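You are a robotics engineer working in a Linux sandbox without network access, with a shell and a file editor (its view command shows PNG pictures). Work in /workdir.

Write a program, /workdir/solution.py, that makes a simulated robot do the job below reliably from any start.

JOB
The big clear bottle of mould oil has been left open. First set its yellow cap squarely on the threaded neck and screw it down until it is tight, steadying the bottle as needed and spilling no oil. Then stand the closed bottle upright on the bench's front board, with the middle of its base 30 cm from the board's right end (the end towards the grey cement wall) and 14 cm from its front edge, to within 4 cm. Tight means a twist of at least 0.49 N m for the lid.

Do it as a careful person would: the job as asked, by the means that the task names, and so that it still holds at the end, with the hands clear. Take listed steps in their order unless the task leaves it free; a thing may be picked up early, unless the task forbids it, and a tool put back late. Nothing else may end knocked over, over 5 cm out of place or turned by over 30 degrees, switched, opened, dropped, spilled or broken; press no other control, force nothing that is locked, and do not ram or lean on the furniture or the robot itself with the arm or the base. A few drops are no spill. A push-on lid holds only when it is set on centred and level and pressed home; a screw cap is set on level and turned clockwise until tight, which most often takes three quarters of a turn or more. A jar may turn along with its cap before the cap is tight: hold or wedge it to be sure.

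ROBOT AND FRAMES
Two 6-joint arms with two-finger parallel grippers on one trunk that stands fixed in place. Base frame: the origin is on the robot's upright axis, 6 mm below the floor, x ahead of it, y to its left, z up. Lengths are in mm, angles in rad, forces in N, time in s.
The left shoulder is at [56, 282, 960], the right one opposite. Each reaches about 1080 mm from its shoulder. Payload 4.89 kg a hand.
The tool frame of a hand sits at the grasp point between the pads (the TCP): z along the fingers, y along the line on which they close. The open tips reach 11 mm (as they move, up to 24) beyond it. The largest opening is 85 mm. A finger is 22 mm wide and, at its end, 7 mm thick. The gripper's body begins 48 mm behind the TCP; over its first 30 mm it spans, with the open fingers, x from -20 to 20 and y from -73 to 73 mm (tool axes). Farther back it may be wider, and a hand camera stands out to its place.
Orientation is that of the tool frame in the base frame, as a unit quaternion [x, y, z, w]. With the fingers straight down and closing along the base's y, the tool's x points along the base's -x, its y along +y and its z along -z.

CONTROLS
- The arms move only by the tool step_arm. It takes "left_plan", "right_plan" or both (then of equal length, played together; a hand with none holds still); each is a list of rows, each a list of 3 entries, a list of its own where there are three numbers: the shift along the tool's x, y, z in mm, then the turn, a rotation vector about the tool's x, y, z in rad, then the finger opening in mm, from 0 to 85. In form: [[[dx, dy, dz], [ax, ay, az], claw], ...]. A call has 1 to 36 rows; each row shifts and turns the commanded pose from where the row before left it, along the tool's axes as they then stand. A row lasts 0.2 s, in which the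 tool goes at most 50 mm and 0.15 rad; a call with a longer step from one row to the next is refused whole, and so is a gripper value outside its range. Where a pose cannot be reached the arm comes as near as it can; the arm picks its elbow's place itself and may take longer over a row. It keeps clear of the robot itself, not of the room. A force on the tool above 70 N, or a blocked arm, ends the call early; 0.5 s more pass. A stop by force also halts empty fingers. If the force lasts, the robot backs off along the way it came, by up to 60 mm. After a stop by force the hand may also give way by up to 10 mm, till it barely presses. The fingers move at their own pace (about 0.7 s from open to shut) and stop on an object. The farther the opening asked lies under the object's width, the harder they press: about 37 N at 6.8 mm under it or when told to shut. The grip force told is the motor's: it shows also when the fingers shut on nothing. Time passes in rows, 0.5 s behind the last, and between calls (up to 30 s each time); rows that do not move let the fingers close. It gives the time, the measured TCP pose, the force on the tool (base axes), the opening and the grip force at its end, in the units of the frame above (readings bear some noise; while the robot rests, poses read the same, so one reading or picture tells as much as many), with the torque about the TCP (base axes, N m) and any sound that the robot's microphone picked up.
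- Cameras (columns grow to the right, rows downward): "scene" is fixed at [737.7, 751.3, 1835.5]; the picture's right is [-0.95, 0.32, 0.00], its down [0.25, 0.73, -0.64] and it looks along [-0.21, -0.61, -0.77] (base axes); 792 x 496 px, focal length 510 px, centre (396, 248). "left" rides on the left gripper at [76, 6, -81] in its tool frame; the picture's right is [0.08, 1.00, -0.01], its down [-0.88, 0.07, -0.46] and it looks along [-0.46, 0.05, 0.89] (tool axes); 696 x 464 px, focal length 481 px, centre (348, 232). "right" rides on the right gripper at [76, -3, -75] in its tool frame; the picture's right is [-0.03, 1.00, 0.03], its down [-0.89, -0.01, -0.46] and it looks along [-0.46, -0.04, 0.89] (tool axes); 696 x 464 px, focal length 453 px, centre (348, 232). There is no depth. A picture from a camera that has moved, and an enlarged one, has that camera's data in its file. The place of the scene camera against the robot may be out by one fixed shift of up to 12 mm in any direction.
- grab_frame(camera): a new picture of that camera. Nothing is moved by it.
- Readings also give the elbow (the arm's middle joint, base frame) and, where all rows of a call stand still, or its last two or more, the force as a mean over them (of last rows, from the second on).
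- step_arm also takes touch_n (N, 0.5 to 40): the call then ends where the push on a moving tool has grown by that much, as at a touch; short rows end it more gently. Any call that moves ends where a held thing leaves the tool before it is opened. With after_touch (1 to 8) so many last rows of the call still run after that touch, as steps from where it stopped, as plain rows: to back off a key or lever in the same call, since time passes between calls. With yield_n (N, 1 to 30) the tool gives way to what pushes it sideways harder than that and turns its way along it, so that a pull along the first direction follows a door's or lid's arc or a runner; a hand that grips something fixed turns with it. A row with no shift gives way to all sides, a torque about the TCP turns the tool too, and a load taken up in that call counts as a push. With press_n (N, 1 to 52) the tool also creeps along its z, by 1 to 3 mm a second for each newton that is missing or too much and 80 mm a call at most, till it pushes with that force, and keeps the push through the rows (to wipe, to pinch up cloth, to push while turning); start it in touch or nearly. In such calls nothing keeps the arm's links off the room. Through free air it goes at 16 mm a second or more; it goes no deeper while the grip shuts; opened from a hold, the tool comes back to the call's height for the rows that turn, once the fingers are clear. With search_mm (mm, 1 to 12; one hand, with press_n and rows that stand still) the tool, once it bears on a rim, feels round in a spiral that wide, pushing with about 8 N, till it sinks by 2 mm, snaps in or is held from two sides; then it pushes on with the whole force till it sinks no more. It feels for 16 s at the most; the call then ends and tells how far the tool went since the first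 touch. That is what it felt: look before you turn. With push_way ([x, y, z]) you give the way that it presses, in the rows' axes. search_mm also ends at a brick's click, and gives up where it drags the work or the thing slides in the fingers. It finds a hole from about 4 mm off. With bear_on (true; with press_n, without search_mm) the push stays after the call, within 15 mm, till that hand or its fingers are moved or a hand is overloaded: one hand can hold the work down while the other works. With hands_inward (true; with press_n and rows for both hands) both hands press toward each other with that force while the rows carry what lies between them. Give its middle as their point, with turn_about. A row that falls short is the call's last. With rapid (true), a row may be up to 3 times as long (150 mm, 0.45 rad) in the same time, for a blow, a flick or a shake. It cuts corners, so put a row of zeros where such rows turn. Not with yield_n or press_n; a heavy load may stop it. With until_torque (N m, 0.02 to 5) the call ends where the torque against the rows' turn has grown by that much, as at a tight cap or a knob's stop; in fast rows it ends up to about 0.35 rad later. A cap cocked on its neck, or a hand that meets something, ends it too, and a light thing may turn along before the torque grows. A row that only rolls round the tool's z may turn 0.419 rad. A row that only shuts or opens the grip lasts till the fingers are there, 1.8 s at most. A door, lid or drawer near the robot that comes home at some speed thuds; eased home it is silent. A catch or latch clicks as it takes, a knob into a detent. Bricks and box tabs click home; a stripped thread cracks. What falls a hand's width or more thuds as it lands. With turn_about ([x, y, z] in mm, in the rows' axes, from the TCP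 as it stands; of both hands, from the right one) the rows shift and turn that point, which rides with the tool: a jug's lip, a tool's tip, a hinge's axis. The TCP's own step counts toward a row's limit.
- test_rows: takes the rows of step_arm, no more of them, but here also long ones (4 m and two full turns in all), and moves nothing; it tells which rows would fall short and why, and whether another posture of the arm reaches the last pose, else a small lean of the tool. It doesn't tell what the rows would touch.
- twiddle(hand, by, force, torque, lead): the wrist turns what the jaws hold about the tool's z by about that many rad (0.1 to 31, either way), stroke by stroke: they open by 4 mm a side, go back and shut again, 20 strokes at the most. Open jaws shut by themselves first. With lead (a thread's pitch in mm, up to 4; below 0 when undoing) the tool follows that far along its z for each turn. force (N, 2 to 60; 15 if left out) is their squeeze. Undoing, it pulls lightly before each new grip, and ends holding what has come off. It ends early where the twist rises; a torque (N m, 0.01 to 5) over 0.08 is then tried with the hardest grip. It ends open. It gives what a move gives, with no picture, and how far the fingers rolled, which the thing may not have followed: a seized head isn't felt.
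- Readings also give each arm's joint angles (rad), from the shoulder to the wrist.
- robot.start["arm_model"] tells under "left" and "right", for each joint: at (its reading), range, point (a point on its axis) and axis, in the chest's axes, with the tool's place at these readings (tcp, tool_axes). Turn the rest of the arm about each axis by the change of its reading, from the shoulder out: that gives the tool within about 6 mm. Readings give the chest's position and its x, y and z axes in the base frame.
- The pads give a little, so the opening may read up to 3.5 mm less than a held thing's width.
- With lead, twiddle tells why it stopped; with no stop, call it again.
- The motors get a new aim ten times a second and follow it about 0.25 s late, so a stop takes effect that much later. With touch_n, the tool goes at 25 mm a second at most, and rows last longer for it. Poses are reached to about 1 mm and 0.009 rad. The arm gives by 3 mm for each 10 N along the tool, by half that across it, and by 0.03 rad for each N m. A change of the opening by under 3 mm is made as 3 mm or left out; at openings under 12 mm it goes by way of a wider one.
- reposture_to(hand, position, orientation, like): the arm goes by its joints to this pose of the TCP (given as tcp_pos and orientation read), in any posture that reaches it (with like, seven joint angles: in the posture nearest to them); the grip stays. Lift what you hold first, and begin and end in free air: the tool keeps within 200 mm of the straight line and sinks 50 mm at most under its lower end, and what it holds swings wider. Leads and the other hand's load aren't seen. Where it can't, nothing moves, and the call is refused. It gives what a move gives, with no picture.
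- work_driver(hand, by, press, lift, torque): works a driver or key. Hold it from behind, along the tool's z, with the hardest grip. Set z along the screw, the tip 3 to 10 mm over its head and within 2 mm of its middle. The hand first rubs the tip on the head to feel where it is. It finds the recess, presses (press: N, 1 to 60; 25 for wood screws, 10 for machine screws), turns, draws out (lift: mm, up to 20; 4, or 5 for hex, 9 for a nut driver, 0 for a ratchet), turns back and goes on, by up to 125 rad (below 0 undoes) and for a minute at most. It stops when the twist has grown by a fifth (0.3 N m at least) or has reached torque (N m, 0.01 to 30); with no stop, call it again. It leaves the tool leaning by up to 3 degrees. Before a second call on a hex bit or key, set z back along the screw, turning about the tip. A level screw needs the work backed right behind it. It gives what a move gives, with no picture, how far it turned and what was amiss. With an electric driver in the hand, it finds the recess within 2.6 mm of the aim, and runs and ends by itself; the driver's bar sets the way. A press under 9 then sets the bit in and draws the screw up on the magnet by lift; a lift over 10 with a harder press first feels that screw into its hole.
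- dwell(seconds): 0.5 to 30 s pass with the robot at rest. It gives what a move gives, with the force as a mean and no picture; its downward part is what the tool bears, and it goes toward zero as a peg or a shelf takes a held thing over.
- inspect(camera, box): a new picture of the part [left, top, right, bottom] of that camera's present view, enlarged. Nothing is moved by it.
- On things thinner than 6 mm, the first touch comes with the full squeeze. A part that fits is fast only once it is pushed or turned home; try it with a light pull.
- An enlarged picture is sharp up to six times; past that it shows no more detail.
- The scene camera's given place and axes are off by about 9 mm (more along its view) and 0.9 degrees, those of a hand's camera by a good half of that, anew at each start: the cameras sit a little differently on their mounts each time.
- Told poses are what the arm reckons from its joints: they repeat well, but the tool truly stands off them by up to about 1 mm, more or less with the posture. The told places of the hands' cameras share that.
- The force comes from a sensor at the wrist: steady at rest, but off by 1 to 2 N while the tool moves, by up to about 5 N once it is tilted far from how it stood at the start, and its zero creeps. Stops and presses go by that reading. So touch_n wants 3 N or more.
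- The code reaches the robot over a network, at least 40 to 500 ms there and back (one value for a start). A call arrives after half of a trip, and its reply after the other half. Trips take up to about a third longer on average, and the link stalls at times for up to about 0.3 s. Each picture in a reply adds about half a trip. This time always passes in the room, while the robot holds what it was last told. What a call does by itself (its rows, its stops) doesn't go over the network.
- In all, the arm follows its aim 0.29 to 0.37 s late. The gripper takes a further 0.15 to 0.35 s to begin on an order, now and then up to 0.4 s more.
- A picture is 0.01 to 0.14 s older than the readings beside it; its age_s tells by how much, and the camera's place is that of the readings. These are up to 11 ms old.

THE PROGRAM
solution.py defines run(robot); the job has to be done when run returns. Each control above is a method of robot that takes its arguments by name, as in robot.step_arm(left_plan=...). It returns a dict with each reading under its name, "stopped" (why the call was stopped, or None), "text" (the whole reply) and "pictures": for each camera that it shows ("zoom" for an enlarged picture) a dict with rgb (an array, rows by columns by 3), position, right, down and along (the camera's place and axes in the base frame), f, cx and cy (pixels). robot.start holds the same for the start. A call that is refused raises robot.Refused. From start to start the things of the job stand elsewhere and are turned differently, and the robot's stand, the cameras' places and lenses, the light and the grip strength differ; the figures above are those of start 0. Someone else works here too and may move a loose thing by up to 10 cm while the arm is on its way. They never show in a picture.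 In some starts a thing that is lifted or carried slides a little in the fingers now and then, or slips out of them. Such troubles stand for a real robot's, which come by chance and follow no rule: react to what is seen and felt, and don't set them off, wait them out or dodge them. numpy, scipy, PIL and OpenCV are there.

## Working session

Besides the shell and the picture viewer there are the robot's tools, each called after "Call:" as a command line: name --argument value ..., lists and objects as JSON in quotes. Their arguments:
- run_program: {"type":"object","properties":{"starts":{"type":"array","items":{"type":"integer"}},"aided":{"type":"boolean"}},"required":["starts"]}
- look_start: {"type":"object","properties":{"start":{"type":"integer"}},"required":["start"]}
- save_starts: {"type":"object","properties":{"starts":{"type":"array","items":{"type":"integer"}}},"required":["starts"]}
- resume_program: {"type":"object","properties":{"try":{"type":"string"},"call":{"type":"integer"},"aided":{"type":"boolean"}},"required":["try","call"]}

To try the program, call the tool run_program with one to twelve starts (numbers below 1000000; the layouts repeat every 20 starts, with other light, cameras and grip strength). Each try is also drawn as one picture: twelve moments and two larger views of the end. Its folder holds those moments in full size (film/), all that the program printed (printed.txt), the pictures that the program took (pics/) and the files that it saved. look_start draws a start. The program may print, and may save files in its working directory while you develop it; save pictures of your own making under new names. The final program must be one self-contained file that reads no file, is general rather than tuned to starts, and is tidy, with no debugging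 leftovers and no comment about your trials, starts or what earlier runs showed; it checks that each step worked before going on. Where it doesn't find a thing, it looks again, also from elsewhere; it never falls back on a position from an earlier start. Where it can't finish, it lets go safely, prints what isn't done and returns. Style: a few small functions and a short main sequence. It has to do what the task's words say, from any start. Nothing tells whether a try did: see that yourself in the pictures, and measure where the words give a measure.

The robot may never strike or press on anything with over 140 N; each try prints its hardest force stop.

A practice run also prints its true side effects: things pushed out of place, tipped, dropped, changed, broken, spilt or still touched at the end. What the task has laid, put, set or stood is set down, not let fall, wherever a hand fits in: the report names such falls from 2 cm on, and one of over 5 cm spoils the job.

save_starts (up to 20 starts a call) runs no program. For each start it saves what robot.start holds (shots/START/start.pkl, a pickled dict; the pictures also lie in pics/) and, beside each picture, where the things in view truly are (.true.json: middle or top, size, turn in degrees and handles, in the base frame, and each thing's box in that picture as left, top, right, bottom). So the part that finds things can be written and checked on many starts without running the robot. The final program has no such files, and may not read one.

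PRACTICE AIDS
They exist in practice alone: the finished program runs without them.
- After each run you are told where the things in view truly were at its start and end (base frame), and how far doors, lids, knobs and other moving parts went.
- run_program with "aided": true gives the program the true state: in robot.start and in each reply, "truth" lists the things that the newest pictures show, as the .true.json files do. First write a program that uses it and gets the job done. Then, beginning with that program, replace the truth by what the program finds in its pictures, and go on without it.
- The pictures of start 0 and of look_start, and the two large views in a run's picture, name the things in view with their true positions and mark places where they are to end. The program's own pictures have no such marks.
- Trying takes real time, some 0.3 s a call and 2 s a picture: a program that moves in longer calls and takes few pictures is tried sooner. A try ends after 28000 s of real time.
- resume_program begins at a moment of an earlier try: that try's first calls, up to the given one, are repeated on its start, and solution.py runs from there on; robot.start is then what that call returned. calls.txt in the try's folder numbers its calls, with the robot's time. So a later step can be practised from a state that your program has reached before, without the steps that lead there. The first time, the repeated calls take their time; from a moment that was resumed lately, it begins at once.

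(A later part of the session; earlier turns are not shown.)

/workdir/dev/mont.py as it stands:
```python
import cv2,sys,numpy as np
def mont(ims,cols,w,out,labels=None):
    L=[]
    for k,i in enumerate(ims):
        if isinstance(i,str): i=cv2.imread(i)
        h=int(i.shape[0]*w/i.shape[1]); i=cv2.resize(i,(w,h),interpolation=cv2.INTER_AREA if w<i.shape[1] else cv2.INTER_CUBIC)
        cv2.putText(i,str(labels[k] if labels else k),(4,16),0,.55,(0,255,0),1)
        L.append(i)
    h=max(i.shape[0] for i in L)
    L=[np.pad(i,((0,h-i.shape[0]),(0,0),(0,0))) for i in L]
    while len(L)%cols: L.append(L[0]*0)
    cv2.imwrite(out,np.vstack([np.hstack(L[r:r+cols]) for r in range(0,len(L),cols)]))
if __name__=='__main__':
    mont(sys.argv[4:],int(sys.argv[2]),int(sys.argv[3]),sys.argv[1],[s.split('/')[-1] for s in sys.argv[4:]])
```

View /workdir/dev/a.png

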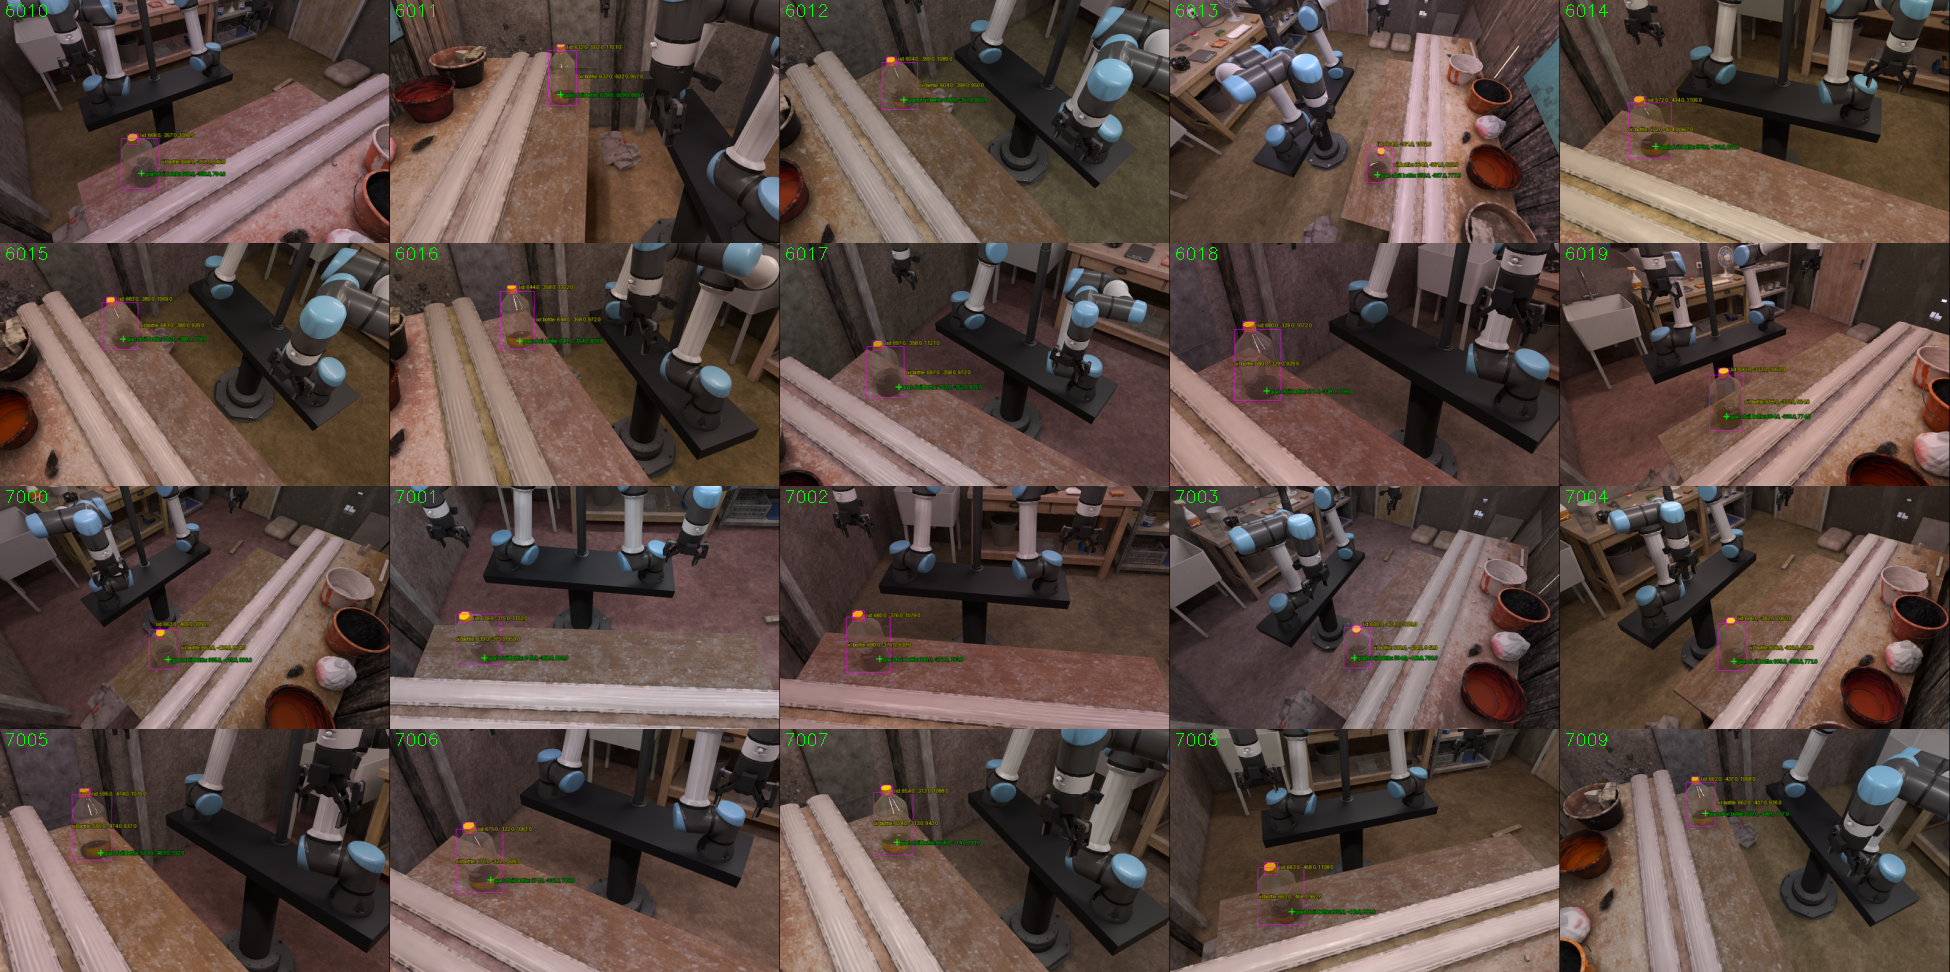

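```bash
cd /workdir/dev && python3 - <<'E'
import glob
from mont import mont
ims=[];lab=[]
for r,idx in (('6010',(14,)),('6013',(15,)),('6017',(14,22)),('7004',(14,26)),('7006',(14,)),('6018',(14,15,16,17,25,26,28)),('7000',(15,)),('7003',(15,)),('6016',(15,27)),('6012',(17,)),('7008',(26,))):
    P=[p for p in sorted(glob.glob(f'/workdir/runs/05[78]_start{r}/pics/*.png')) if '/000_' not in p]
    for i in idx: ims.append(P[i]);lab.append(f'{r} #{i}')
mont(ims,5,320,'b.png',lab)
E
cd /workdir; cmp solution.py runs/058_start7009/solution.py && echo final-in-place; grep -n "#" solution.py
```

```text
final-in-place
18:TIGHT = 0.8            # twist to reach, with a margin over the 0.49 N m asked for
20:TIPS = 20.4            # how far the loosely opened fingers reach beyond the TCP
21:HOVER, HOLD = 110.0, 27.0    # TCP above the ring, to look at the bottle's top and to grip it
22:LIFT = 23.0            # carrying height: low, yet a bottle that slips out lands free of the fingertips
23:RADIUS = 19.8          # rough radius of the cap and of the yellow ring on the neck
24:ROOM = 250.0           # distance from the bottle that the upright hand needs down at the board
26:# Proportions, in radii. The clear bottle is found by its ring, which a closed cap joins in one cylinder.
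29:HELD_OUTLINE = 0.992   # apparent radius of the cap between the fingers
32:# Where the hand goes, from a thing's place, to look for it: right above it first, then for wider views.
35:# Offsets at which to try the cap on the neck; its place in the fingers is least sure along the line of sight.
67:# ---------------------------------------------------------------- seeing
261:# ---------------------------------------------------------------- moving
368:# ---------------------------------------------------------------- finding things
440:# ---------------------------------------------------------------- the cap
525:        lip[1] = 0.0    # the pads centre the cap between them
591:# ---------------------------------------------------------------- the bottle
```

View /workdir/dev/b.png

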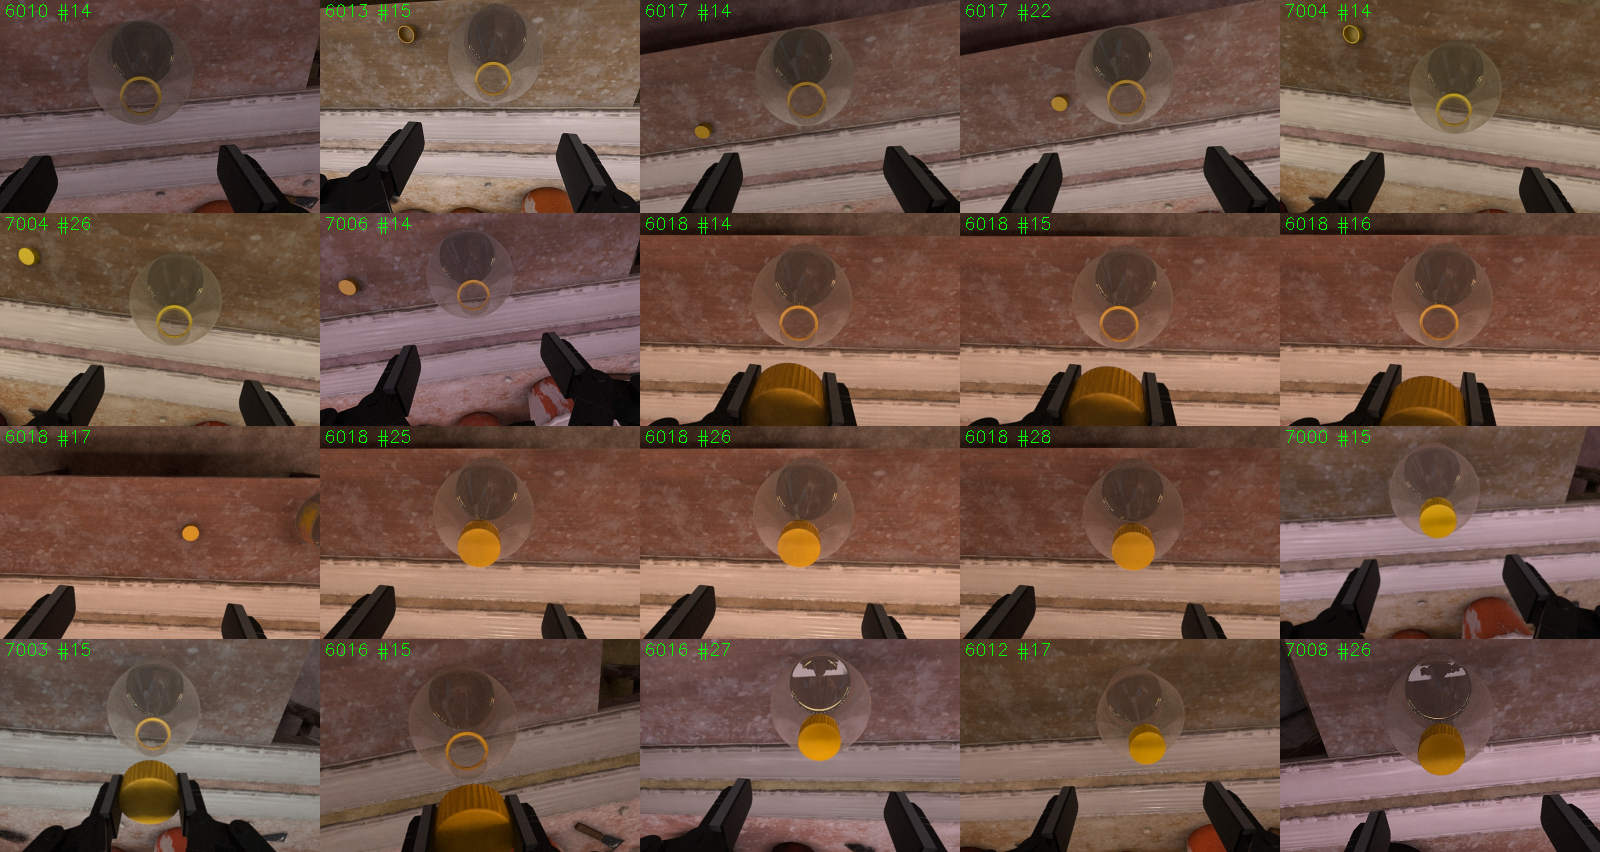

